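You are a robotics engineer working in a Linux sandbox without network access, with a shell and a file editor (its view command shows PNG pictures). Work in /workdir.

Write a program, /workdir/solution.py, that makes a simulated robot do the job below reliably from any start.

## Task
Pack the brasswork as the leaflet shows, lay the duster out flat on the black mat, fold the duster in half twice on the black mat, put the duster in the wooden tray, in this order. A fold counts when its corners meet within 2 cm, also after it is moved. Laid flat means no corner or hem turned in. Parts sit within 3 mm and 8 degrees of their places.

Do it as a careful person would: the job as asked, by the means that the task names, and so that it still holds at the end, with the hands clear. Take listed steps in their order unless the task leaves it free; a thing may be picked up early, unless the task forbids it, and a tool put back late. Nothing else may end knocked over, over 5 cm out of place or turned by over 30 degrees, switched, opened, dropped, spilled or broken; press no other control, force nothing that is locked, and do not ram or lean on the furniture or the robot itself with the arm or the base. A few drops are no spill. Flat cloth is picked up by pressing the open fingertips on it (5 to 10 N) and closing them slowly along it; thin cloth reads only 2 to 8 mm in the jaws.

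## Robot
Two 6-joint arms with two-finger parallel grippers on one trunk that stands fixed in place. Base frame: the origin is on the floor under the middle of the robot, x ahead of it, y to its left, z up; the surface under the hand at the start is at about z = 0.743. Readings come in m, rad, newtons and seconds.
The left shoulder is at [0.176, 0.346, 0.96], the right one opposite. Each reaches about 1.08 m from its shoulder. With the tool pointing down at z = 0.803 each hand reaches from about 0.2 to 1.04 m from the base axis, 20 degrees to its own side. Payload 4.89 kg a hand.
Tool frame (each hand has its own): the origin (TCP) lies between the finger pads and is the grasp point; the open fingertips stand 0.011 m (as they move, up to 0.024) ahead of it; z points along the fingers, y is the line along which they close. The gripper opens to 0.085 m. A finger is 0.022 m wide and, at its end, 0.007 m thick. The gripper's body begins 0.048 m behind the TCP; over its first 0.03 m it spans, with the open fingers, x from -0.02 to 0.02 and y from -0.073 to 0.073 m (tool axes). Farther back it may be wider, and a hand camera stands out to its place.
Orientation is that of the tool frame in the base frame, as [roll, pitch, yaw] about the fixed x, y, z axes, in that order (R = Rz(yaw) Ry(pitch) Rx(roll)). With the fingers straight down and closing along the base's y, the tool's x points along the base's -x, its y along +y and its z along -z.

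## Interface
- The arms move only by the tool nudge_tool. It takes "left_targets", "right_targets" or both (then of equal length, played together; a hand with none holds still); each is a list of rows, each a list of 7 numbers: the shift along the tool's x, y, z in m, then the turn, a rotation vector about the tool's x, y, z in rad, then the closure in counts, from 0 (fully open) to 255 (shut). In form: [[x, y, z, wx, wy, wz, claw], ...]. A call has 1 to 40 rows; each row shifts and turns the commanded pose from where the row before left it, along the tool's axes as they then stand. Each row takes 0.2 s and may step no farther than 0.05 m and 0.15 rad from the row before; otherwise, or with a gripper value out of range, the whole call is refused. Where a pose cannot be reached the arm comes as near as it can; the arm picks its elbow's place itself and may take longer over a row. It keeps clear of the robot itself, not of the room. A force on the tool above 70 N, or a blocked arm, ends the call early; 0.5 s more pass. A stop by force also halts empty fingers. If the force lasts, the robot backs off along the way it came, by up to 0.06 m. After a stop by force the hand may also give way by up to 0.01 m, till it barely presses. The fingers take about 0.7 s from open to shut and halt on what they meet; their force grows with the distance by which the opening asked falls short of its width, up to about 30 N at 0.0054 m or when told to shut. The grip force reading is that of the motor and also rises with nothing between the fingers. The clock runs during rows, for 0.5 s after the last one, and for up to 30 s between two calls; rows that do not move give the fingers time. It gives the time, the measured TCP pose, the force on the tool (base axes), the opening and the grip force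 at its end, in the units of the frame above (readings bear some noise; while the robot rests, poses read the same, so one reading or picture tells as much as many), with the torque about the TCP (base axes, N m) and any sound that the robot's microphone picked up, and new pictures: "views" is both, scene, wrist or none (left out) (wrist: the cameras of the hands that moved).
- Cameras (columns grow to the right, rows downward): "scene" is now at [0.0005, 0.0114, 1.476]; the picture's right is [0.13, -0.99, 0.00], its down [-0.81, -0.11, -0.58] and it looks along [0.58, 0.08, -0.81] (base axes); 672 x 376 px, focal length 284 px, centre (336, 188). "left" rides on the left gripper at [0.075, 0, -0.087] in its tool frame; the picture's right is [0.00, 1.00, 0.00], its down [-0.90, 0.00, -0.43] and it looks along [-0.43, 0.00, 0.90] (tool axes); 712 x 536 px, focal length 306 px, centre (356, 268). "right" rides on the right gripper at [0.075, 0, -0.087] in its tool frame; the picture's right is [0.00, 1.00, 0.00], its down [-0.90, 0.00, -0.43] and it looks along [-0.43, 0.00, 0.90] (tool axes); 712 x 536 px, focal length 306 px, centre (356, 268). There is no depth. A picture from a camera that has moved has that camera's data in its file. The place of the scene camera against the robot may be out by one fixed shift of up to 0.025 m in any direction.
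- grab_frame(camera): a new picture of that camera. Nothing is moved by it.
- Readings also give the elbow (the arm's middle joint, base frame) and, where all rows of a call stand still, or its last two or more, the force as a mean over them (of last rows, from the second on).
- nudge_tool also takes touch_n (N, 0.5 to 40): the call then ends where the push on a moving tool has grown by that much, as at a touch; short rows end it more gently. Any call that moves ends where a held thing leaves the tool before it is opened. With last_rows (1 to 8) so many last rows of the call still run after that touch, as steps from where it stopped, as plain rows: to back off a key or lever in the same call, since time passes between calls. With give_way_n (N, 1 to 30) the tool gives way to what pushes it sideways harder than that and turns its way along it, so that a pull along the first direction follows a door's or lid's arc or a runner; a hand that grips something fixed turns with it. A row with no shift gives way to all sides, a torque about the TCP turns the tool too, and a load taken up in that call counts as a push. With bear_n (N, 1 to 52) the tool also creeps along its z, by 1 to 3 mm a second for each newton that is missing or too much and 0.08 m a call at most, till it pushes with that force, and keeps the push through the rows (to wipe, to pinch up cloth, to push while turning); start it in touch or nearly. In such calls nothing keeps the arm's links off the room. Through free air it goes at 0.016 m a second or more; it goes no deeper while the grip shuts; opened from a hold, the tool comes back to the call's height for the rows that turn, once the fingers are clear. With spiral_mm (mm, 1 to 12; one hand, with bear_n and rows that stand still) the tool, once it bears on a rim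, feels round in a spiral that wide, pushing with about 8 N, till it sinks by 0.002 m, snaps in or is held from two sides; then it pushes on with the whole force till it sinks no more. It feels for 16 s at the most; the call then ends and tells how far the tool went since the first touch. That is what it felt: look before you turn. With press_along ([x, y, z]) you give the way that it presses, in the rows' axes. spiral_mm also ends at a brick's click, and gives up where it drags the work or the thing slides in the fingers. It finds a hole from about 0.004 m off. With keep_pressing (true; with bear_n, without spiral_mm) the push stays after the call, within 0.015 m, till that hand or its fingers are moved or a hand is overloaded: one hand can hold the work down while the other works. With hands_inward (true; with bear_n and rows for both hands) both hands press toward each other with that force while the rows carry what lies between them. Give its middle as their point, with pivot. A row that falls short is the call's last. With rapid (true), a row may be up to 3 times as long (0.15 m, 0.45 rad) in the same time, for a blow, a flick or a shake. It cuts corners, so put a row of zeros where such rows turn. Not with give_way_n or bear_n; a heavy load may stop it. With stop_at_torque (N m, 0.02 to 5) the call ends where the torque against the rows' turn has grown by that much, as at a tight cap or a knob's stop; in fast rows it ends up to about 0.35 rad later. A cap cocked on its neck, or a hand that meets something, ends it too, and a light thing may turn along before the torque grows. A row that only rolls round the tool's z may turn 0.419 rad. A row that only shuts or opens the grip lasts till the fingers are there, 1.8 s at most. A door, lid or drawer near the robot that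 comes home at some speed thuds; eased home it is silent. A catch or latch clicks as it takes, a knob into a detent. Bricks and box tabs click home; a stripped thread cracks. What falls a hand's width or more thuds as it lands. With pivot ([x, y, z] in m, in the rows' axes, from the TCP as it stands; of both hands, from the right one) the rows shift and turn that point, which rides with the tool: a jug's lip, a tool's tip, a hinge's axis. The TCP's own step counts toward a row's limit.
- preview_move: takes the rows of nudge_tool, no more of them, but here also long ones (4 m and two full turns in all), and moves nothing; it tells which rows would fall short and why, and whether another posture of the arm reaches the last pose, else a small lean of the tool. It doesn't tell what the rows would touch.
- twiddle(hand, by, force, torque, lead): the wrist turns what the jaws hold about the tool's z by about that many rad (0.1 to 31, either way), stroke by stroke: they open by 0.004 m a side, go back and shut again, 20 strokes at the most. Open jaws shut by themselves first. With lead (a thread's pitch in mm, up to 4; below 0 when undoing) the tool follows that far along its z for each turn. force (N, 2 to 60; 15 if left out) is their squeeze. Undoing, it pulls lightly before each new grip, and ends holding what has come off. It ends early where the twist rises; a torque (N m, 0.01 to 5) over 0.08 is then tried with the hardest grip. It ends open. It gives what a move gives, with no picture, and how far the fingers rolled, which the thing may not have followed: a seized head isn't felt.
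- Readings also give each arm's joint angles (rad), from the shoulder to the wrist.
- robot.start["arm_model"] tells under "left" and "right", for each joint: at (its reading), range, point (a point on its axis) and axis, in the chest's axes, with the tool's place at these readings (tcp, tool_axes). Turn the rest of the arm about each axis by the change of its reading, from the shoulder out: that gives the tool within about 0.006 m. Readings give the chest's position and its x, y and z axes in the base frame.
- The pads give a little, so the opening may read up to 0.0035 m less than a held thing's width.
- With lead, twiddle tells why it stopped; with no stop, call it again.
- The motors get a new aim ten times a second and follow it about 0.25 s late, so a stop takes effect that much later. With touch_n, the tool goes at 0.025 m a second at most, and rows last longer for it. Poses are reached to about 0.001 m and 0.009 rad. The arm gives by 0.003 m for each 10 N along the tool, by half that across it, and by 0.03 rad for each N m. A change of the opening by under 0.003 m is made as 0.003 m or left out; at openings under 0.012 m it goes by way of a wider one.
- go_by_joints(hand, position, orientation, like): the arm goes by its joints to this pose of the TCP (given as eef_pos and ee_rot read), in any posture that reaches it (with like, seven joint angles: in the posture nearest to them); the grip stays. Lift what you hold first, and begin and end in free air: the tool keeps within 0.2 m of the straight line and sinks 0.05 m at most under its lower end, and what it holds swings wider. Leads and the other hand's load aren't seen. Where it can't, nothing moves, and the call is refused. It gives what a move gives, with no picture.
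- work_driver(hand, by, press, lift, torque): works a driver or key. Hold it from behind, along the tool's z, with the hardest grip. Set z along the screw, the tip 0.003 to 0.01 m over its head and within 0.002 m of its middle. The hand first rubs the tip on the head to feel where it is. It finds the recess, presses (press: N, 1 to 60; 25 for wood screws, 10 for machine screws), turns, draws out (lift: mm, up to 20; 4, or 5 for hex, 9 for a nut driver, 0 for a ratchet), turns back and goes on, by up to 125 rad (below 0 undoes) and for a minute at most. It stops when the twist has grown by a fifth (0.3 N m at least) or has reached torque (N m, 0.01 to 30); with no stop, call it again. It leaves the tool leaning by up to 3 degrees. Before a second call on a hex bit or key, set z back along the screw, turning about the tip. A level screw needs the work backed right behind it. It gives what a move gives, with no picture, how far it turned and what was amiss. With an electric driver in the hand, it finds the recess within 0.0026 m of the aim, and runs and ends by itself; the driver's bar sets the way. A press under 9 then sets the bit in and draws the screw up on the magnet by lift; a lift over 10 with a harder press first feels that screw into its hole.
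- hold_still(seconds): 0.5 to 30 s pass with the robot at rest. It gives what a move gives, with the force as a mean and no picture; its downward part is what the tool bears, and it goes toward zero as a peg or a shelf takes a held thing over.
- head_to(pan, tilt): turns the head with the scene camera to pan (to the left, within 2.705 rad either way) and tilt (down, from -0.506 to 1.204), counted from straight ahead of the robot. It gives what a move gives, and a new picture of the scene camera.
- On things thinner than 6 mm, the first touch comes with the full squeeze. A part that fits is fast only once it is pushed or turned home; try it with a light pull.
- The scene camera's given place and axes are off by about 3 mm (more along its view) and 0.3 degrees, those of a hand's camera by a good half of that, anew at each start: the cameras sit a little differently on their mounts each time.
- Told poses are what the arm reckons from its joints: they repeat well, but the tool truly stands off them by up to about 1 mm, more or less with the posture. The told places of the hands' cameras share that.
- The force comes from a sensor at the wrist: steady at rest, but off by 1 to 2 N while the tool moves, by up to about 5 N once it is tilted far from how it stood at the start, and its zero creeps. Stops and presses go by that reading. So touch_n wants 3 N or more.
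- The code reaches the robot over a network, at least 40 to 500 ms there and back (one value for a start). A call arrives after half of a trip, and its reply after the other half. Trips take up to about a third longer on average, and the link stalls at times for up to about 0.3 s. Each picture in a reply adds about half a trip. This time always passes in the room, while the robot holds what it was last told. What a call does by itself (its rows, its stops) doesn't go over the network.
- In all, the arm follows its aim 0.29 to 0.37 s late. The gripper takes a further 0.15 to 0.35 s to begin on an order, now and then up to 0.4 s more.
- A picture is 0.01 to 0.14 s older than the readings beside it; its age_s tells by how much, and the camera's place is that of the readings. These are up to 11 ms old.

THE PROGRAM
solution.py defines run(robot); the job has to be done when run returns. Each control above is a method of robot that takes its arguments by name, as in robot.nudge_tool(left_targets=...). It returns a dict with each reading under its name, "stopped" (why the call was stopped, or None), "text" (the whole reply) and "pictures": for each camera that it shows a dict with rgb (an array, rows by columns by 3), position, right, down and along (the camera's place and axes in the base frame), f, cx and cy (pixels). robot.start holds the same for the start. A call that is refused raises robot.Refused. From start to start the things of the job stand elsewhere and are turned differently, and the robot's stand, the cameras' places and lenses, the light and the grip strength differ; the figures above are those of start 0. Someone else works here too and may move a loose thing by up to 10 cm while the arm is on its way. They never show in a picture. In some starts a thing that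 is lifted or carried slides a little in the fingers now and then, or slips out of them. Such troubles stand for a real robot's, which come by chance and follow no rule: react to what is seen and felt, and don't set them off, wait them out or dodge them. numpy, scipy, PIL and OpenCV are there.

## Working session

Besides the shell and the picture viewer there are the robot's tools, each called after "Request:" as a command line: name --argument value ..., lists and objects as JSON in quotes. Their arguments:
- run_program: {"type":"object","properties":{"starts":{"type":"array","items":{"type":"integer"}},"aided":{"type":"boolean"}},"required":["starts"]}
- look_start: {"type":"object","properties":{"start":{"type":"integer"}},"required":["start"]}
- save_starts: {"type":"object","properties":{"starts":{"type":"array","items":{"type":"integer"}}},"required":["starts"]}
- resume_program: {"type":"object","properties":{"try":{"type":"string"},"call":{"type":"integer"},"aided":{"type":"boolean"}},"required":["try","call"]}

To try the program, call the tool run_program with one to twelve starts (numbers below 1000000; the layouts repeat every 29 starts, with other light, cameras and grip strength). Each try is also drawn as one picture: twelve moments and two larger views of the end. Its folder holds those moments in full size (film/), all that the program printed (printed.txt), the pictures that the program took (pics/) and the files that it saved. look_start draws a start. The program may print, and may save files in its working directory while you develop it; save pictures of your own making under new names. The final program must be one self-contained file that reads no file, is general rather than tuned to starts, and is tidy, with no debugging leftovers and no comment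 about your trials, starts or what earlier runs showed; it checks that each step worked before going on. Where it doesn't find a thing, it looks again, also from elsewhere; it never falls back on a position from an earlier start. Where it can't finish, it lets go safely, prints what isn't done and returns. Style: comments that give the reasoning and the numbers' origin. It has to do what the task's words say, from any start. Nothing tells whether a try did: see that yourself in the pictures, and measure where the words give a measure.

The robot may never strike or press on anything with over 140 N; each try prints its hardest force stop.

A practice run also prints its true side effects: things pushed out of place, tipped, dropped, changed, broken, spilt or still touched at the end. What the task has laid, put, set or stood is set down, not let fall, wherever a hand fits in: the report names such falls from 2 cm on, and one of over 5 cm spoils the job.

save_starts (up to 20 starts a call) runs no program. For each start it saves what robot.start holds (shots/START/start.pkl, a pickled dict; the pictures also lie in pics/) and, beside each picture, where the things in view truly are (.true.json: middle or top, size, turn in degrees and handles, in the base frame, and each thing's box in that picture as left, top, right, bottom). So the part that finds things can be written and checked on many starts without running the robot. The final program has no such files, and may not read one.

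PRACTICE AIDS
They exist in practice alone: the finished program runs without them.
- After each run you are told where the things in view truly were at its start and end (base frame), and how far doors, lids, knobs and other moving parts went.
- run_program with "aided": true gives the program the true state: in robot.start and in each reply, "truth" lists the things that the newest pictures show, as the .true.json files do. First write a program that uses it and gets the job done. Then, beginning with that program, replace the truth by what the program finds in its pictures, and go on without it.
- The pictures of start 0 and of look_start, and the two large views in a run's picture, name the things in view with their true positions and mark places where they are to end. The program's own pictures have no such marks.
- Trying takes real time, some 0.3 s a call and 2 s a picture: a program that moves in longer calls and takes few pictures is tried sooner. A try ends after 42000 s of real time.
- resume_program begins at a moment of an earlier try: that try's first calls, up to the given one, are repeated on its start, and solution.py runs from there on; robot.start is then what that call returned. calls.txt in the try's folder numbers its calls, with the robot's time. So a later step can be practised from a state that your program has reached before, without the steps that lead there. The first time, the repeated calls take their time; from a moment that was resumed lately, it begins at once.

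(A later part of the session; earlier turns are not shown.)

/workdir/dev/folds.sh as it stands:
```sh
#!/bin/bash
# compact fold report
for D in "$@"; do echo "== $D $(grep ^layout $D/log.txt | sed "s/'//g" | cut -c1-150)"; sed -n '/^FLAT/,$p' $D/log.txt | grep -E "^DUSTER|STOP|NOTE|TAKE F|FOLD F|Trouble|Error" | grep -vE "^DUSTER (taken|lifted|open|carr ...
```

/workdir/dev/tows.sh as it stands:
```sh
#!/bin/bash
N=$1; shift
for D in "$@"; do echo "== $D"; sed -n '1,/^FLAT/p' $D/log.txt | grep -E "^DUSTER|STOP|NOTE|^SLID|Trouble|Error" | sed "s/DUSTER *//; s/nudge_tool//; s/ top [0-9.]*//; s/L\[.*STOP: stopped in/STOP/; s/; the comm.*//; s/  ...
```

Request:
run_program --starts '[0,3,9,11,19,22,5,15,18,20,23,26]' --aided true

```text
start 0: the program ran to its end; ended at 261 s after 123 calls; force stops 0; side effects: none; picture: runs/019_start0/film.png
truly, at the start (base frame, m): engine lamp middle [0.451, 0.706, 0.773], turned -23.0 degrees; safety valve middle [0.416, 0.572, 0.769], turned -5.0 degrees; engine lamp middle [0.548, 0.661, 0.773], turned 61.0 degrees; grease cup middle [0.426, 0.429, 0.758], turned -166.0 degrees; whistle middle [0.419, 0.487, 0.777], turned -14.0 degrees; grease cup middle [0.464, 0.628, 0.758], turned 4.0 degrees; duster middle [0.765, -0.352, 0.742], its own corners [[0.629, -0.112, 0.744], [0.537, -0.466, 0.755], [0.891, -0.583, 0.737], [0.992, -0.216, 0.741]], 100% lying open; black mat top [0.535, 0.1, 0.743], turned 90.0 degrees; brass tray top [0.456, -0.332, 0.745], turned -86.0 degrees; wooden tray middle [0.456, -0.332, 0.754], turned -86.0 degrees; carrying block middle [0.57, 0.495, 0.752], turned -90.0 degrees
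truly, at the end (base frame, m): grease cup middle [0.426, 0.429, 0.758], turned -166.0 degrees; duster middle [0.459, -0.314, 0.751], its own corners [[0.368, -0.219, 0.756], [0.366, -0.241, 0.763], [0.373, -0.226, 0.757], [0.38, -0.223, 0.753]], 25% lying open; black mat top [0.535, 0.1, 0.743], turned 90.0 degrees; brass tray top [0.456, -0.332, 0.745], turned -86.0 degrees; wooden tray middle [0.456, -0.332, 0.754], turned -86.0 degrees; carrying block middle [0.57, 0.495, 0.752], turned -90.0 degrees; leaflet middle [0.862, 0.519, 0.873], turned -81.0 degrees

start 3: the program ran to its end; ended at 207 s after 122 calls; force stops 0; side effects: none; picture: runs/019_start3/film.png
truly, at the start (base frame, m): engine lamp middle [0.457, 0.478, 0.773], turned 55.0 degrees; safety valve middle [0.526, 0.327, 0.769], turned -65.0 degrees; engine lamp middle [0.563, 0.391, 0.773], turned -72.0 degrees; grease cup middle [0.466, 0.363, 0.758], turned 162.0 degrees; whistle middle [0.647, 0.521, 0.777], turned 7.0 degrees; grease cup middle [0.553, 0.446, 0.758], turned 82.0 degrees; duster middle [0.901, -0.423, 0.741], its own corners [[0.705, -0.227, 0.744], [0.709, -0.61, 0.741], [1.088, -0.612, 0.741], [1.084, -0.23, 0.741]], 100% lying open; black mat top [0.635, 0.0, 0.743], turned 90.0 degrees; brass tray top [0.559, -0.461, 0.745], turned -85.0 degrees; carrying block middle [0.67, 0.395, 0.752], turned -90.0 degrees; leaflet middle [0.975, 0.382, 0.873], turned -90.0 degrees; wooden tray middle [0.559, -0.461, 0.754], turned -85.0 degrees
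truly, at the end (base frame, m): safety valve middle [0.526, 0.327, 0.769], turned -65.0 degrees; engine lamp middle [0.563, 0.391, 0.773], turned -72.0 degrees; duster middle [0.563, -0.456, 0.752], its own corners [[0.464, -0.365, 0.746], [0.467, -0.387, 0.762], [0.474, -0.372, 0.752], [0.481, -0.368, 0.75]], 25% lying open; black mat top [0.635, 0.0, 0.743], turned 90.0 degrees; brass tray top [0.559, -0.461, 0.745], turned -85.0 degrees; wooden tray middle [0.559, -0.461, 0.754], turned -85.0 degrees; carrying block middle [0.67, 0.395, 0.752], turned -90.0 degrees; leaflet middle [0.975, 0.382, 0.873], turned -90.0 degrees

start 9: the program ran to its end; ended at 219 s after 119 calls; force stops 1, the hardest at 99 N; side effects: none; picture: runs/019_start9/film.png
truly, at the start (base frame, m): engine lamp middle [0.421, 0.66, 0.773], turned 98.0 degrees; safety valve middle [0.392, 0.568, 0.769], turned 82.0 degrees; engine lamp middle [0.418, 0.438, 0.773], turned 93.0 degrees; grease cup middle [0.426, 0.496, 0.758], turned 85.0 degrees; whistle middle [0.33, 0.421, 0.777], turned 167.0 degrees; grease cup middle [0.318, 0.478, 0.758], turned -70.0 degrees; duster middle [0.695, -0.319, 0.745], its own corners [[0.501, -0.133, 0.744], [0.502, -0.489, 0.741], [0.878, -0.511, 0.741], [0.879, -0.128, 0.741]], 100% lying open; black mat top [0.485, 0.1, 0.743], turned 90.0 degrees; brass tray top [0.42, -0.32, 0.745], turned -90.0 degrees; leaflet middle [0.801, 0.444, 0.873], turned -83.0 degrees; wooden tray middle [0.42, -0.32, 0.754], turned -90.0 degrees; carrying block middle [0.52, 0.495, 0.752], turned -90.0 degrees
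truly, at the end (base frame, m): engine lamp middle [0.418, 0.438, 0.773], turned 93.0 degrees; grease cup middle [0.426, 0.496, 0.758], turned 85.0 degrees; whistle middle [0.33, 0.421, 0.777], turned 167.0 degrees; duster middle [0.416, -0.309, 0.752], its own corners [[0.323, -0.218, 0.746], [0.323, -0.231, 0.766], [0.338, -0.206, 0.757], [0.329, -0.235, 0.749]], 26% lying open; black mat top [0.485, 0.1, 0.743], turned 90.0 degrees; brass tray top [0.42, -0.32, 0.745], turned -90.0 degrees; wooden tray middle [0.42, -0.32, 0.754], turned -90.0 degrees; carrying block middle [0.52, 0.495, 0.752], turned -90.0 degrees; leaflet middle [0.801, 0.444, 0.873], turned -83.0 degrees

start 11: the program ran to its end; ended at 224 s after 132 calls; force stops 0; side effects: none; picture: runs/019_start11/film.png
truly, at the start (base frame, m): engine lamp middle [0.53, 0.639, 0.773], turned 37.0 degrees; safety valve middle [0.438, 0.368, 0.769], turned 167.0 degrees; engine lamp middle [0.613, 0.576, 0.773], turned 6.0 degrees; grease cup middle [0.551, 0.468, 0.758], turned 115.0 degrees; whistle middle [0.535, 0.359, 0.777], turned -116.0 degrees; grease cup middle [0.447, 0.5, 0.758], turned -77.0 degrees; duster middle [0.864, -0.415, 0.742], its own corners [[0.739, -0.169, 0.744], [0.632, -0.525, 0.767], [0.979, -0.643, 0.716], [1.097, -0.29, 0.741]], 100% lying open; black mat top [0.635, 0.05, 0.743], turned 90.0 degrees; brass tray top [0.56, -0.388, 0.745], turned -91.0 degrees; carrying block middle [0.67, 0.445, 0.752], turned -90.0 degrees; wooden tray middle [0.56, -0.388, 0.754], turned -91.0 degrees; leaflet middle [0.958, 0.415, 0.873], turned -90.0 degrees
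truly, at the end (base frame, m): safety valve middle [0.438, 0.368, 0.769], turned 167.0 degrees; whistle middle [0.535, 0.359, 0.777], turned -116.0 degrees; duster middle [0.556, -0.382, 0.752], its own corners [[0.469, -0.293, 0.746], [0.47, -0.294, 0.764], [0.473, -0.281, 0.756], [0.489, -0.294, 0.748]], 26% lying open; black mat top [0.635, 0.05, 0.743], turned 90.0 degrees; brass tray top [0.56, -0.388, 0.745], turned -91.0 degrees; wooden tray middle [0.56, -0.388, 0.754], turned -91.0 degrees; carrying block middle [0.67, 0.445, 0.752], turned -90.0 degrees; leaflet middle [0.958, 0.415, 0.873], turned -90.0 degrees

start 19: the program ran to its end; ended at 234 s after 136 calls; force stops 1, the hardest at 90 N; side effects: none; picture: runs/019_start19/film.png
truly, at the start (base frame, m): engine lamp middle [0.57, 0.479, 0.773], turned 173.0 degrees; safety valve middle [0.466, 0.405, 0.769], turned 52.0 degrees; engine lamp middle [0.53, 0.607, 0.773], turned 13.0 degrees; grease cup middle [0.419, 0.478, 0.758], turned 29.0 degrees; whistle middle [0.56, 0.428, 0.777], turned -68.0 degrees; grease cup middle [0.557, 0.536, 0.758], turned -103.0 degrees; duster middle [0.9, -0.372, 0.741], its own corners [[0.676, -0.209, 0.744], [0.74, -0.586, 0.741], [1.114, -0.53, 0.741], [1.05, -0.153, 0.741]], 100% lying open; black mat top [0.635, 0.05, 0.743], turned 90.0 degrees; brass tray top [0.56, -0.416, 0.745], turned -93.0 degrees; carrying block middle [0.67, 0.445, 0.752], turned -90.0 degrees; leaflet middle [0.938, 0.403, 0.873], turned -75.0 degrees; wooden tray middle [0.56, -0.416, 0.754], turned -93.0 degrees
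truly, at the end (base frame, m): safety valve middle [0.466, 0.405, 0.769], turned 52.0 degrees; whistle middle [0.56, 0.428, 0.777], turned -68.0 degrees; duster middle [0.558, -0.395, 0.752], its own corners [[0.478, -0.293, 0.759], [0.48, -0.314, 0.766], [0.477, -0.295, 0.759], [0.475, -0.307, 0.749]], 25% lying open; brass tray top [0.56, -0.416, 0.745], turned -93.0 degrees; wooden tray middle [0.56, -0.416, 0.754], turned -93.0 degrees; carrying block middle [0.67, 0.445, 0.752], turned -90.0 degrees; leaflet middle [0.938, 0.403, 0.873], turned -75.0 degrees

start 22: the program ran to its end; ended at 264 s after 128 calls; force stops 0; side effects: none; picture: runs/019_start22/film.png
truly, at the start (base frame, m): engine lamp middle [0.412, 0.612, 0.773], turned 100.0 degrees; safety valve middle [0.49, 0.472, 0.769], turned 46.0 degrees; engine lamp middle [0.602, 0.68, 0.773], turned 6.0 degrees; grease cup middle [0.504, 0.402, 0.758], turned 92.0 degrees; whistle middle [0.432, 0.46, 0.777], turned 139.0 degrees; grease cup middle [0.519, 0.641, 0.758], turned 133.0 degrees; duster middle [0.853, -0.321, 0.741], its own corners [[0.652, -0.131, 0.744], [0.666, -0.513, 0.741], [1.044, -0.505, 0.741], [1.031, -0.123, 0.741]], 100% lying open; black mat top [0.585, 0.1, 0.743], turned 90.0 degrees; brass tray top [0.508, -0.35, 0.745], turned -88.0 degrees; wooden tray middle [0.508, -0.35, 0.754], turned -88.0 degrees
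truly, at the end (base frame, m): safety valve middle [0.49, 0.472, 0.769], turned 46.0 degrees; grease cup middle [0.504, 0.402, 0.758], turned 92.0 degrees; whistle middle [0.432, 0.46, 0.777], turned 139.0 degrees; duster middle [0.505, -0.334, 0.752], its own corners [[0.409, -0.237, 0.746], [0.416, -0.269, 0.762], [0.423, -0.244, 0.759], [0.42, -0.248, 0.748]], 25% lying open; black mat top [0.585, 0.1, 0.743], turned 90.0 degrees; brass tray top [0.508, -0.35, 0.745], turned -88.0 degrees; wooden tray middle [0.508, -0.35, 0.754], turned -88.0 degrees; carrying block middle [0.62, 0.495, 0.752], turned -90.0 degrees; leaflet middle [0.922, 0.523, 0.873], turned -92.0 degrees

start 5: the program ran to its end; ended at 268 s after 140 calls; force stops 1, the hardest at 114 N; side effects: none; picture: runs/019_start5/film.png
truly, at the start (base frame, m): engine lamp middle [0.476, 0.605, 0.773], turned 166.0 degrees; safety valve middle [0.485, 0.67, 0.769], turned 98.0 degrees; engine lamp middle [0.546, 0.454, 0.773], turned -94.0 degrees; grease cup middle [0.519, 0.519, 0.758], turned 114.0 degrees; whistle middle [0.541, 0.563, 0.777], turned 88.0 degrees; grease cup middle [0.465, 0.459, 0.758], turned 141.0 degrees; duster middle [0.833, -0.337, 0.745], its own corners [[0.63, -0.171, 0.744], [0.649, -0.521, 0.741], [1.027, -0.516, 0.741], [1.006, -0.137, 0.741]], 100% lying open; black mat top [0.635, 0.1, 0.743], turned 90.0 degrees; brass tray top [0.57, -0.32, 0.745], turned -90.0 degrees; wooden tray middle [0.57, -0.32, 0.754], turned -90.0 degrees
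truly, at the end (base frame, m): engine lamp middle [0.546, 0.454, 0.773], turned -94.0 degrees; grease cup middle [0.465, 0.459, 0.758], turned 141.0 degrees; duster middle [0.564, -0.314, 0.752], its own corners [[0.47, -0.22, 0.746], [0.487, -0.233, 0.762], [0.481, -0.222, 0.756], [0.476, -0.224, 0.75]], 25% lying open; black mat top [0.635, 0.1, 0.743], turned 90.0 degrees; brass tray top [0.57, -0.32, 0.745], turned -90.0 degrees; wooden tray middle [0.57, -0.32, 0.754], turned -90.0 degrees; carrying block middle [0.67, 0.495, 0.752], turned -90.0 degrees; leaflet middle [0.95, 0.435, 0.873], turned -77.0 degrees

start 15: the program ran to its end; ended at 239 s after 140 calls; force stops 0; side effects: none; picture: runs/019_start15/film.png
truly, at the start (base frame, m): engine lamp middle [0.482, 0.479, 0.773], turned 91.0 degrees; safety valve middle [0.475, 0.422, 0.769], turned -103.0 degrees; engine lamp middle [0.45, 0.649, 0.773], turned -25.0 degrees; grease cup middle [0.415, 0.421, 0.758], turned -158.0 degrees; whistle middle [0.572, 0.619, 0.777], turned -104.0 degrees; grease cup middle [0.493, 0.537, 0.758], turned -82.0 degrees; duster middle [0.813, -0.326, 0.743], its own corners [[0.579, -0.204, 0.748], [0.675, -0.554, 0.741], [1.041, -0.461, 0.741], [0.94, -0.093, 0.741]], 100% lying open; black mat top [0.585, 0.1, 0.743], turned 90.0 degrees; brass tray top [0.508, -0.343, 0.745], turned -93.0 degrees; carrying block middle [0.62, 0.495, 0.752], turned -90.0 degrees; wooden tray middle [0.508, -0.343, 0.754], turned -93.0 degrees; leaflet middle [0.942, 0.432, 0.873], turned -88.0 degrees
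truly, at the end (base frame, m): engine lamp middle [0.482, 0.479, 0.773], turned 91.0 degrees; safety valve middle [0.475, 0.422, 0.769], turned -103.0 degrees; grease cup middle [0.415, 0.421, 0.758], turned -158.0 degrees; duster middle [0.505, -0.334, 0.752], its own corners [[0.423, -0.228, 0.746], [0.425, -0.252, 0.762], [0.423, -0.237, 0.756], [0.428, -0.241, 0.75]], 25% lying open; black mat top [0.585, 0.1, 0.743], turned 90.0 degrees; brass tray top [0.508, -0.343, 0.745], turned -93.0 degrees; wooden tray middle [0.508, -0.343, 0.754], turned -93.0 degrees; carrying block middle [0.62, 0.495, 0.752], turned -90.0 degrees; leaflet middle [0.942, 0.432, 0.873], turned -88.0 degrees

start 18: the program ran to its end; ended at 245 s after 138 calls; force stops 0; side effects: none; picture: runs/019_start18/film.png
truly, at the start (base frame, m): engine lamp middle [0.5, 0.512, 0.773], turned -152.0 degrees; safety valve middle [0.62, 0.697, 0.769], turned -173.0 degrees; engine lamp middle [0.44, 0.476, 0.773], turned -25.0 degrees; grease cup middle [0.525, 0.426, 0.758], turned -71.0 degrees; whistle middle [0.422, 0.54, 0.777], turned 150.0 degrees; grease cup middle [0.376, 0.441, 0.758], turned 18.0 degrees; duster middle [0.804, -0.369, 0.743], its own corners [[0.634, -0.157, 0.759], [0.594, -0.523, 0.741], [0.967, -0.575, 0.737], [1.004, -0.196, 0.741]], 99% lying open; black mat top [0.585, 0.1, 0.743], turned 90.0 degrees; brass tray top [0.52, -0.32, 0.745], turned -90.0 degrees; carrying block middle [0.62, 0.495, 0.752], turned -90.0 degrees; wooden tray middle [0.52, -0.32, 0.754], turned -90.0 degrees; leaflet middle [0.936, 0.399, 0.873], turned -90.0 degrees
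truly, at the end (base frame, m): grease cup middle [0.525, 0.426, 0.758], turned -71.0 degrees; duster middle [0.517, -0.298, 0.752], its own corners [[0.425, -0.208, 0.746], [0.438, -0.223, 0.76], [0.426, -0.201, 0.757], [0.419, -0.225, 0.748]], 26% lying open; black mat top [0.585, 0.1, 0.743], turned 90.0 degrees; brass tray top [0.52, -0.32, 0.745], turned -90.0 degrees; wooden tray middle [0.52, -0.32, 0.754], turned -90.0 degrees; carrying block middle [0.62, 0.495, 0.752], turned -90.0 degrees; leaflet middle [0.936, 0.399, 0.873], turned -90.0 degrees

start 20: the program ran to its end; ended at 261 s after 153 calls; force stops 1, the hardest at 81 N; side effects: none; picture: runs/019_start20/film.png
truly, at the start (base frame, m): engine lamp middle [0.502, 0.42, 0.773], turned -6.0 degrees; safety valve middle [0.564, 0.425, 0.769], turned 55.0 degrees; engine lamp middle [0.579, 0.587, 0.773], turned 145.0 degrees; grease cup middle [0.446, 0.41, 0.758], turned 60.0 degrees; whistle middle [0.561, 0.368, 0.777], turned -162.0 degrees; grease cup middle [0.478, 0.497, 0.758], turned -121.0 degrees; duster middle [0.851, -0.42, 0.744], its own corners [[0.643, -0.254, 0.762], [0.68, -0.621, 0.74], [1.057, -0.587, 0.741], [1.01, -0.208, 0.741]], 100% lying open; black mat top [0.635, 0.05, 0.743], turned 90.0 degrees; brass tray top [0.57, -0.37, 0.745], turned -90.0 degrees; carrying block middle [0.67, 0.445, 0.752], turned -90.0 degrees; wooden tray middle [0.57, -0.37, 0.754], turned -90.0 degrees; leaflet middle [0.961, 0.447, 0.873], turned -81.0 degrees
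truly, at the end (base frame, m): engine lamp middle [0.502, 0.42, 0.773], turned -6.0 degrees; safety valve middle [0.564, 0.425, 0.769], turned 55.0 degrees; whistle middle [0.561, 0.368, 0.777], turned -162.0 degrees; duster middle [0.571, -0.369, 0.753], its own corners [[0.48, -0.273, 0.746], [0.479, -0.293, 0.761], [0.494, -0.28, 0.76], [0.488, -0.278, 0.749]], 24% lying open; black mat top [0.635, 0.05, 0.743], turned 90.0 degrees; brass tray top [0.57, -0.37, 0.745], turned -90.0 degrees; wooden tray middle [0.57, -0.37, 0.754], turned -90.0 degrees; carrying block middle [0.67, 0.445, 0.752], turned -90.0 degrees; leaflet middle [0.961, 0.447, 0.873], turned -81.0 degrees

start 23: the program ran to its end; ended at 213 s after 135 calls; force stops 0; side effects: none; picture: runs/019_start23/film.png
truly, at the start (base frame, m): engine lamp middle [0.514, 0.622, 0.773], turned -114.0 degrees; safety valve middle [0.609, 0.436, 0.769], turned 35.0 degrees; engine lamp middle [0.609, 0.559, 0.773], turned 37.0 degrees; grease cup middle [0.507, 0.494, 0.758], turned 44.0 degrees; whistle middle [0.523, 0.431, 0.777], turned 124.0 degrees; grease cup middle [0.68, 0.632, 0.758], turned 111.0 degrees; duster middle [0.888, -0.383, 0.744], its own corners [[0.718, -0.172, 0.766], [0.679, -0.54, 0.741], [1.054, -0.584, 0.727], [1.087, -0.208, 0.741]], 100% lying open; black mat top [0.685, 0.1, 0.743], turned 90.0 degrees; brass tray top [0.62, -0.32, 0.745], turned -90.0 degrees; wooden tray middle [0.62, -0.32, 0.754], turned -90.0 degrees; carrying block middle [0.72, 0.495, 0.752], turned -90.0 degrees
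truly, at the end (base frame, m): safety valve middle [0.609, 0.436, 0.769], turned 35.0 degrees; engine lamp middle [0.609, 0.559, 0.773], turned 37.0 degrees; grease cup middle [0.507, 0.494, 0.758], turned 44.0 degrees; whistle middle [0.523, 0.431, 0.777], turned 124.0 degrees; grease cup middle [0.68, 0.632, 0.758], turned 111.0 degrees; duster middle [0.643, 0.009, 0.745], its own corners [[0.438, 0.164, 0.729], [0.542, -0.112, 0.747], [0.839, -0.134, 0.744], [0.801, 0.214, 0.745]], 90% lying open; black mat top [0.685, 0.1, 0.743], turned 90.0 degrees; brass tray top [0.62, -0.32, 0.745], turned -90.0 degrees; wooden tray middle [0.62, -0.32, 0.754], turned -90.0 degrees; carrying block middle [0.72, 0.495, 0.752], turned -90.0 degrees; leaflet middle [1.028, 0.494, 0.873], turned -86.0 degrees
CRASH the duster would not lie flat on the mat

start 26: the program ran to its end; ended at 120 s after 106 calls; force stops 0; side effects: none; picture: runs/019_start26/film.png
truly, at the start (base frame, m): engine lamp middle [0.348, 0.651, 0.773], turned 162.0 degrees; safety valve middle [0.332, 0.441, 0.769], turned -143.0 degrees; engine lamp middle [0.34, 0.513, 0.773], turned 178.0 degrees; grease cup middle [0.526, 0.661, 0.758], turned 102.0 degrees; whistle middle [0.32, 0.578, 0.777], turned 64.0 degrees; grease cup middle [0.401, 0.485, 0.758], turned -1.0 degrees; duster middle [0.722, -0.365, 0.742], its own corners [[0.481, -0.262, 0.746], [0.615, -0.583, 0.703], [0.965, -0.47, 0.741], [0.818, -0.118, 0.741]], 100% lying open; black mat top [0.485, 0.1, 0.743], turned 90.0 degrees; brass tray top [0.42, -0.32, 0.745], turned -90.0 degrees; carrying block middle [0.52, 0.495, 0.752], turned -90.0 degrees; leaflet middle [0.791, 0.487, 0.873],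 turned -76.0 degrees; wooden tray middle [0.42, -0.32, 0.754], turned -90.0 degrees
truly, at the end (base frame, m): duster middle [0.886, 0.005, 0.723], its own corners [[0.695, 0.184, 0.748], [0.727, -0.192, 0.743], [0.981, -0.168, 0.616], [0.982, 0.209, 0.655]], 74% lying open; brass tray top [0.42, -0.32, 0.745], turned -90.0 degrees; wooden tray middle [0.42, -0.32, 0.754], turned -90.0 degrees
CRASH the duster lies where the hands can't draw it
```

```bash
cd /workdir; dev/folds.sh runs/019_start{0,3,9,11,19,22,5,15,18,20}
```

```text
== runs/019_start0 layout 0 {iron: 0}
[343,239,744] [356,-139,744] [730,-135,744] [718,246,744]
p v18 [345,239,744] [359,-140,744] [362,-136,746] [367,232,761] MISS 03:29 12:5
[345,239,744] [359,-140,744] [365,-136,754] [367,232,761] MISS 03:29 12:12
p v29 [345,239,744] [352,236,762] [352,238,749] [357,233,746] MISS 03:14 12:13 01:20 23:8 max 20
[345,239,744] [343,229,761] [352,236,754] [357,233,747] MISS 03:14 12:13 01:20 23:9 max 20
[368,-219,756] [366,-241,763] [373,-226,757] [380,-223,753] MISS 03:13 12:18 01:23 23:9 max 25
== runs/019_start3 layout 3 {iron: 7}
[441,146,744] [445,-236,744] [824,-238,744] [814,145,744]
  #40  {'bear_n': 14} STOP row 7 (right hand): the held thing left the tool
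p v16 [441,145,744] [448,-237,744] [453,-234,748] [450,141,745] MISS 03:10 12:7
[441,145,744] [448,-237,744] [456,-234,755] [454,140,755] MISS 03:18 12:14
p v27 [441,145,744] [449,142,751] [454,139,746] [452,141,745] MISS 03:12 12:8 01:11 23:3 max 14
[441,145,744] [446,134,759] [452,137,750] [452,140,747] MISS 03:12 12:11 01:19 23:4 max 19
[464,-365,746] [467,-387,762] [474,-372,752] [481,-368,750] MISS 03:18 12:19 01:27 23:8 max 27
== runs/019_start9 layout 9 {iron: 7, aside: 0.014}
[293,248,744] [301,-134,744] [677,-136,744] [668,247,744]
p v17 [296,246,743] [304,-135,743] [308,-135,744] [316,236,761] MISS 03:29 12:4
[296,247,744] [304,-135,744] [310,-136,754] [315,237,761] MISS 03:27 12:12
  #75  {'bear_n': 14} STOP row 7 (right hand): the force on the tool passed its limit at 99 N (the readings are from after the
  #80  {'bear_n': 14} STOP row 7 (left hand): the held thing left the tool
p v28 [296,246,744] [300,245,751] [317,268,748] [301,236,745] MISS 03:11 12:29 01:8 23:36 max 36
[295,246,744] [298,242,763] [314,265,753] [301,236,746] MISS 03:12 12:30 01:20 23:33 max 33
[323,-218,746] [323,-231,766] [338,-206,757] [329,-235,749] MISS 03:18 12:31 01:24 23:31 max 31
== runs/019_start11 layout 11 {iron: 20, aside: 0.014}
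[442,200,744] [441,-178,744] [818,-188,747] [818,193,744]
p v17 [442,200,743] [445,-179,743] [446,-177,744] [467,193,761] MISS 03:32 12:2
[442,200,744] [445,-179,744] [446,-177,752] [466,193,761] MISS 03:30 12:8
p v28 [441,199,744] [443,211,756] [444,212,749] [460,202,744] MISS 03:19 12:7 01:17 23:20 max 23
[441,199,744] [441,210,761] [444,214,750] [460,202,745] MISS 03:19 12:12 01:20 23:21 max 26
[469,-293,746] [470,-294,764] [473,-281,756] [489,-294,748] MISS 03:20 12:16 01:18 23:22 max 25
== runs/019_start19 layout 19 {iron: 7, tab: (0.033, 0.04, 0.065)}
[442,197,744] [445,-183,744] [823,-187,744] [814,195,744]
p v18 [443,197,744] [448,-184,744] [463,-174,748] [457,188,762] MISS 03:25 12:18
[443,197,744] [448,-184,744] [454,-175,760] [449,189,760] MISS 03:19 12:19
p v29 [445,197,744] [458,195,763] [450,199,754] [445,187,747] MISS 03:10 12:13 01:23 23:15 max 23
[445,197,744] [453,185,769] [446,199,753] [445,187,746] MISS 03:10 12:22 01:29 23:14 max 29
[478,-293,759] [480,-314,766] [477,-295,759] [475,-307,749] MISS 03:17 12:20 01:22 23:16 max 22
== runs/019_start22 layout 22 {iron: 7, aside: 0.014, tab: (0.042, 0.052, 0.065)}
[395,245,744] [395,-136,744] [774,-141,744] [769,241,744]
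p v17 [395,244,744] [400,-138,743] [401,-137,744] [408,240,745] MISS 03:14 12:2
[395,244,744] [400,-138,744] [404,-137,754] [410,240,755] MISS 03:19 12:11
p v28 [395,244,744] [404,217,761] [412,244,746] [407,237,745] MISS 03:14 12:32 01:33 23:9 max 33
[395,244,744] [404,217,761] [411,241,756] [407,238,746] MISS 03:14 12:25 01:33 23:11 max 33
[409,-237,746] [416,-269,762] [423,-244,759] [420,-248,748] MISS 03:16 12:26 01:36 23:12 max 36
== runs/019_start5 layout 5 {way: (0.7, 0.7), far: 0.07, iron: 7, force: 20, tab: (0.033, 0.04, 0.05)}
[440,250,744] [441,-130,744] [818,-135,744] [812,245,744]
p v18 [442,251,744] [445,-131,744] [446,-127,748] [446,245,745] MISS 03:7 12:6
[442,251,744] [445,-130,744] [450,-128,755] [451,245,756] MISS 03:16 12:12
  #95  {'bear_n': 20} STOP row 7 (right hand): the force on the tool passed its limit at 114 N (the readings are from after th
p v29 [441,249,744] [459,250,753] [454,252,748] [448,244,747] MISS 03:9 12:7 01:20 23:10 max 20
[441,249,744] [457,245,761] [453,251,751] [448,244,746] MISS 03:9 12:12 01:24 23:10 max 24
[470,-220,746] [487,-233,762] [481,-222,756] [476,-224,750] MISS 03:8 12:14 01:27 23:8 max 27
== runs/019_start15 layout 15 {way: (0.4, 0.9), far: 0.08, iron: 7, force: 10}
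[391,244,744] [399,-136,744] [778,-135,744] [765,248,744]
p v18 [391,244,744] [399,-137,744] [404,-134,751] [411,235,761] MISS 03:28 12:9
[391,244,744] [399,-137,744] [409,-135,757] [406,236,760] MISS 03:23 12:17
p v29 [391,244,744] [391,241,754] [387,242,747] [396,236,746] MISS 03:10 12:8 01:10 23:11 max 11
[391,244,744] [388,235,760] [387,241,753] [396,236,747] MISS 03:10 12:9 01:19 23:12 max 19
[423,-228,746] [425,-252,762] [423,-237,756] [428,-241,750] MISS 03:14 12:16 01:29 23:9 max 29
== runs/019_start18 layout 18 {way: (0.7, 0.7), far: 0.07, iron: 7, aside: 0.014, force: 20}
[391,245,744] [396,-135,744] [773,-136,744] [766,245,744]
p v18 [394,245,743] [399,-136,743] [391,-132,746] [388,246,748] MISS 03:8 12:9
[394,245,744] [399,-137,744] [392,-133,752] [393,245,756] MISS 03:12 12:11
p v29 [396,245,743] [405,247,745] [401,258,745] [389,237,744] MISS 03:11 12:12 01:9 23:24 max 24
[396,245,744] [404,243,757] [401,259,751] [389,236,747] MISS 03:12 12:17 01:15 23:26 max 26
[425,-208,746] [438,-223,760] [426,-201,757] [419,-225,748] MISS 03:18 12:25 01:24 23:27 max 27
== runs/019_start20 layout 20 {way: (0.4, 0.9), far: 0.08, iron: 7, aside: 0.02, tab: (0.037, 0.052, 0.075)}
[441,197,744] [446,-183,745] [821,-188,744] [814,192,744]
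p v19 [443,197,743] [446,-183,743] [451,-182,744] [451,192,744] MISS 03:9 12:5
[443,198,744] [446,-183,745] [453,-182,754] [455,191,756] MISS 03:18 12:11
p v30 [443,197,743] [443,200,746] [458,202,745] [454,196,744] MISS 03:11 12:15 01:4 23:7 max 16
[443,197,744] [441,192,759] [457,199,756] [453,196,746] MISS 03:10 12:18 01:16 23:11 max 19
[480,-273,746] [479,-293,761] [494,-280,760] [488,-278,749] MISS 03:10 12:20 01:25 23:13 max 25
```

```bash
cd /workdir; dev/tows.sh 16 runs/019_start{23,26}; dev/tows.sh 12 runs/019_start{5,18,20}; grep -h -B2 "force on the t" runs/019_start*/log.txt | sed "s/nudge_tool//; s/'press_along.*\]}/PA}/; s/(the read.*//" | cut -c1-250
```

```text
== runs/019_start23
[718,-172,766] [679,-540,741] [1054,-584,727] [1087,-208,741] open 1.0
 {r: ([.997,-.234],[1.051,-.191])}  True {r: [-.57,-.03,.82]}
[764,-124,744] [725,-496,759] [1094,-551,741] [1140,-172,741] open 1.0
 {l: ([.782,-.154],[.779,-.046]),r: ([1.018,-.193],[1.017,-.07])}  True {l: [-.33,.46,.83],r: [-.49,-.28,.82]}
[762,-19,744] [746,-401,748] [1119,-425,741] [1137,-43,741] open 1.0
 {l: ([.781,-.048],[.78,.03])}  True {l: [-.2,.22,.96]}
[765,57,744] [752,-320,781] [1069,-393,741] [1135,-18,741] open .99
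 {l: ([.783,.026],[.775,.087])}  True {l: [-.21,.2,.96]}
[759,114,744] [796,-239,743] [1040,-350,741] [1125,21,741] open .97
 {l: ([.776,.081],[.764,.125])}  True {l: [-.23,.19,.95]}
[748,152,744] [795,-187,746] [1024,-315,741] [1113,56,741] open .96
 {l: ([.765,.12],[.753,.151])}  True {l: [-.29,.06,.96]}
[738,178,744] [790,-155,747] [1015,-289,741] [1102,82,741] open .96
 {l: ([.755,.149],[.499,.175]),r: ([.754,-.163],[.556,-.131])}  True {l: [-.29,.06,.96],r: [-.29,-.05,.96]}
[481,195,744] [591,-114,759] [886,-166,744] [856,215,744] open .98
 {l: ([.508,.169],[.506,.231]),r: ([.831,.185],[.829,.211])}  True {l: [-.44,.35,.83],r: [-.56,-.06,.83]}
== runs/019_start26
[481,-262,746] [615,-583,703] [965,-470,741] [818,-118,741] open 1.0
 {r: ([.805,-.155],[.807,-.076])}  True {r: [-.23,.19,.95]}
[497,-216,749] [659,-546,743] [996,-376,739] [817,-40,741] open 1.0
 {r: ([.808,-.078],[.804,.001])}  True {r: [-.25,.15,.96]}
[502,-184,757] [708,-484,743] [999,-276,704] [805,36,741] open 1.0
 {l: ([.538,-.165],[.712,.099]),r: ([.742,-.052],[.944,.085])}  False {l: [-.0,.01,1.0],r: [-.15,.0,.99]}
 {l: ([.538,-.165],[.687,.068]),r: ([.764,-.034],[.95,.072])}  False {l: [-.0,.01,1.0],r: [-.15,.0,.99]}
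 {l: ([.55,-.158],[.709,.077]),r: ([.746,-.031],[.942,.087])}  False {l: [-.0,.01,1.0],r: [-.15,.0,.99]}
 {l: ([.55,-.158],[.695,.06]),r: ([.757,-.021],[.942,.083])}  False {l: [-.0,.01,1.0],r: [-.15,.0,.99]}
 {l: ([.55,-.158],[.674,.033]),r: ([.787,-.014],[.948,.066])}  True {l: [-.44,.35,.83],r: [-.4,-.39,.83]}
[618,19,744] [693,-329,743] [987,-262,659] [980,108,740] open .9
 {l: ([.644,.003],[.702,.097]),r: ([.871,.044],[.932,.107])}  True {l: [-.37,.42,.83],r: [-.39,-.4,.83]}
[679,122,748] [710,-240,743] [981,-218,632] [980,160,673] open .77
 {l: ([.724,.101],[.796,.155])}  True {l: [.26,-.34,.9]}
[761,189,745] [710,-184,743] [987,-241,636] [980,134,590] open .69 MISS 03:274 12:302
 {l: ([.79,.155],[.72,.157])}  True {l: [-.21,-.38,.9]}
== runs/019_start5
[630,-171,744] [649,-521,741] [1027,-516,741] [1006,-137,741] open 1.0
 {r: ([.98,-.165],[1.027,-.111])}  True {r: [-.57,-.07,.82]}
[674,-119,745] [703,-490,741] [1081,-465,741] [1051,-87,741] open 1.0
 {l: ([.699,-.14],[.721,.06]),r: ([.937,-.13],[.96,.053])}  True {l: [-.31,.47,.82],r: [-.47,-.32,.82]}
[701,81,744] [715,-301,741] [1093,-290,741] [1077,90,741] open 1.0
 {l: ([.725,.057],[.737,.148])}  True {l: [-.22,.2,.95]}
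[716,171,744] [695,-193,775] [1037,-264,741] [1087,112,741] open 1.0
 {l: ([.74,.141],[.464,.164]),r: ([.704,-.154],[.471,-.134])}  True {l: [-.29,.06,.96],r: [-.29,-.05,.96]}
[442,190,744] [448,-190,745] [823,-192,743] [815,189,744] open 1.0
 {l: ([.466,.16],[.465,.222]),r: ([.789,.158],[.788,.218])}  True {l: [-.43,.36,.83],r: [-.53,.17,.83]}
[440,250,744] [441,-130,744] [818,-135,744] [812,245,744] open 1.0
== runs/019_start18
[634,-157,759] [594,-523,741] [967,-575,737] [1004,-196,741] open .99
 {r: ([.973,-.222],[1.027,-.179])}  True {r: [-.43,-.03,.9]}
[680,-121,744] [649,-499,741] [1024,-536,741] [1057,-156,741] open 1.0
 {l: ([.7,-.149],[.7,.107]),r: ([.936,-.183],[.938,.094])}  True {l: [-.31,.47,.83],r: [-.48,-.29,.83]}
[680,131,744] [686,-250,741] [1060,-250,741] [1057,132,741] open 1.0
 {l: ([.702,.103],[.709,.163])}  True {l: [-.13,.26,.96]}
[689,189,744] [647,-190,742] [1020,-239,741] [1063,140,741] open 1.0
 {l: ([.711,.163],[.414,.169]),r: ([.676,-.152],[.417,-.149])}  True {l: [-.29,.05,.95],r: [-.28,-.07,.96]}
[395,192,744] [398,-189,743] [773,-194,741] [773,188,744] open 1.0
 {l: ([.416,.168],[.41,.227]),r: ([.745,.163],[.739,.223])}  True {l: [-.22,.19,.96],r: [-.28,.08,.96]}
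[391,245,744] [396,-135,744] [773,-136,744] [766,245,744] open 1.0
== runs/019_start20
[643,-254,762] [680,-621,740] [1057,-587,741] [1010,-208,741] open 1.0
 {r: ([.991,-.235],[1.014,-.16])}  True {r: [-.4,.16,.9]}
[686,-212,774] [746,-584,741] [1116,-504,741] [1030,-133,741] open 1.0
 {l: ([.729,-.215],[.778,-.02]),r: ([.948,-.187],[.999,-.03])}  True {l: [-.29,.48,.83],r: [-.33,-.46,.83]}
[712,-12,744] [738,-393,741] [1115,-372,741] [1087,9,741] open 1.0
 {l: ([.74,-.035],[.757,.055])}  True {l: [-.2,.22,.95]}
[735,79,744] [696,-298,753] [1058,-355,741] [1107,24,741] open 1.0
 {l: ([.759,.052],[.756,.099])}  True {l: [-.22,.19,.96]}
[734,124,744] [691,-238,776] [1034,-327,741] [1101,48,741] open 1.0
 {l: ([.754,.093],[.464,.122]),r: ([.701,-.202],[.464,-.178])}  True {l: [-.29,.08,.96],r: [-.3,-.04,.95]}
[445,148,744] [444,-232,745] [819,-245,741] [820,137,744] open 1.0
 {l: ([.468,.119],[.463,.173]),r: ([.793,.107],[.788,.168])}   #65  {bear_n: 7,press_along: [.29552020666133966,.0,.9553364891256061]} STOP row 3 (lef
  #42   L[5] [0.4721 0.0961 0.7721] F[-0.7, -0.5, -0.5] gap 0.0116 R[5] [0.7981 0.0973 0.7722] F[-0.6, -0.1, 0.8] gap 0.0116 t=68.8
  #43  {'bear_n': 7, PA} L[3] [0.4711 0.0966 0.7711] F[1.3, -1.6, 0.3] gap 0.0112 R[3] [0.7984 0.0969 0.7694] F[-0.1, -1.1, 4.6] gap 0.0120 t=70.2
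  #44  {'bear_n': 7, PA} L[6] [0.4709 0.0987 0.7725] F[0.4, -0.6, 3.3] gap 0.0112 R[6] [0.7985 0.0992 0.7694] F[-1.1, 1.9, 3.6] gap 0.0120 t=71.1 STOP: stopped in row 2 (left hand): the force on the tool passed its limit at 90 N 
--
  #63   L[15] [0.4704 0.1171 0.7796] F[-0.3, 0.9, -0.8] gap 0.0116 R[15] [0.796  0.1062 0.7786] F[-0.1, 0.1, -0.4] gap 0.0119 t=99.4
  #64   L[5] [0.4691 0.1166 0.7711] F[-0.4, 0.3, -0.8] gap 0.0116 R[5] [0.7949 0.1049 0.7713] F[1.1, 0.3, 0.3] gap 0.0124 t=101.2
  #65  {'bear_n': 7, PA} L[3] [0.4686 0.1171 0.7706] F[0.0, 0.6, 1.9] gap 0.0116 R[3] [0.7952 0.1052 0.771 ] F[-0.7, -0.9, 2.0] gap 0.0119 t=102.8 STOP: stopped in row 3 (left hand): the force on the tool passed its limit at 81 N 
--
    share -0.11179249920378896 0.0006999999999999998
  #94  {'bear_n': 20} R[7] [ 0.4721 -0.105   0.768 ] F[1.2, 0.9, 20.1] gap 0.0245 t=173.1
  #95  {'bear_n': 20} R[7] [ 0.4706 -0.0997  0.7692] F[1.9, -0.2, 5.0] gap 0.0037 t=175.4 STOP: stopped in row 7 (right hand): the force on the tool passed its limit at 114 N 
--
    share 0.01381633692716581 0.0013999999999999998
  #74  {'bear_n': 14} R[7] [ 0.3288 -0.1053  0.7674] F[2.5, -0.2, 14.7] gap 0.0276 t=128.9
  #75  {'bear_n': 14} R[7] [ 0.3273 -0.0986  0.7708] F[2.1, 0.0, 3.4] gap 0.0036 t=130.9 STOP: stopped in row 7 (right hand): the force on the tool passed its limit at 99 N 
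```

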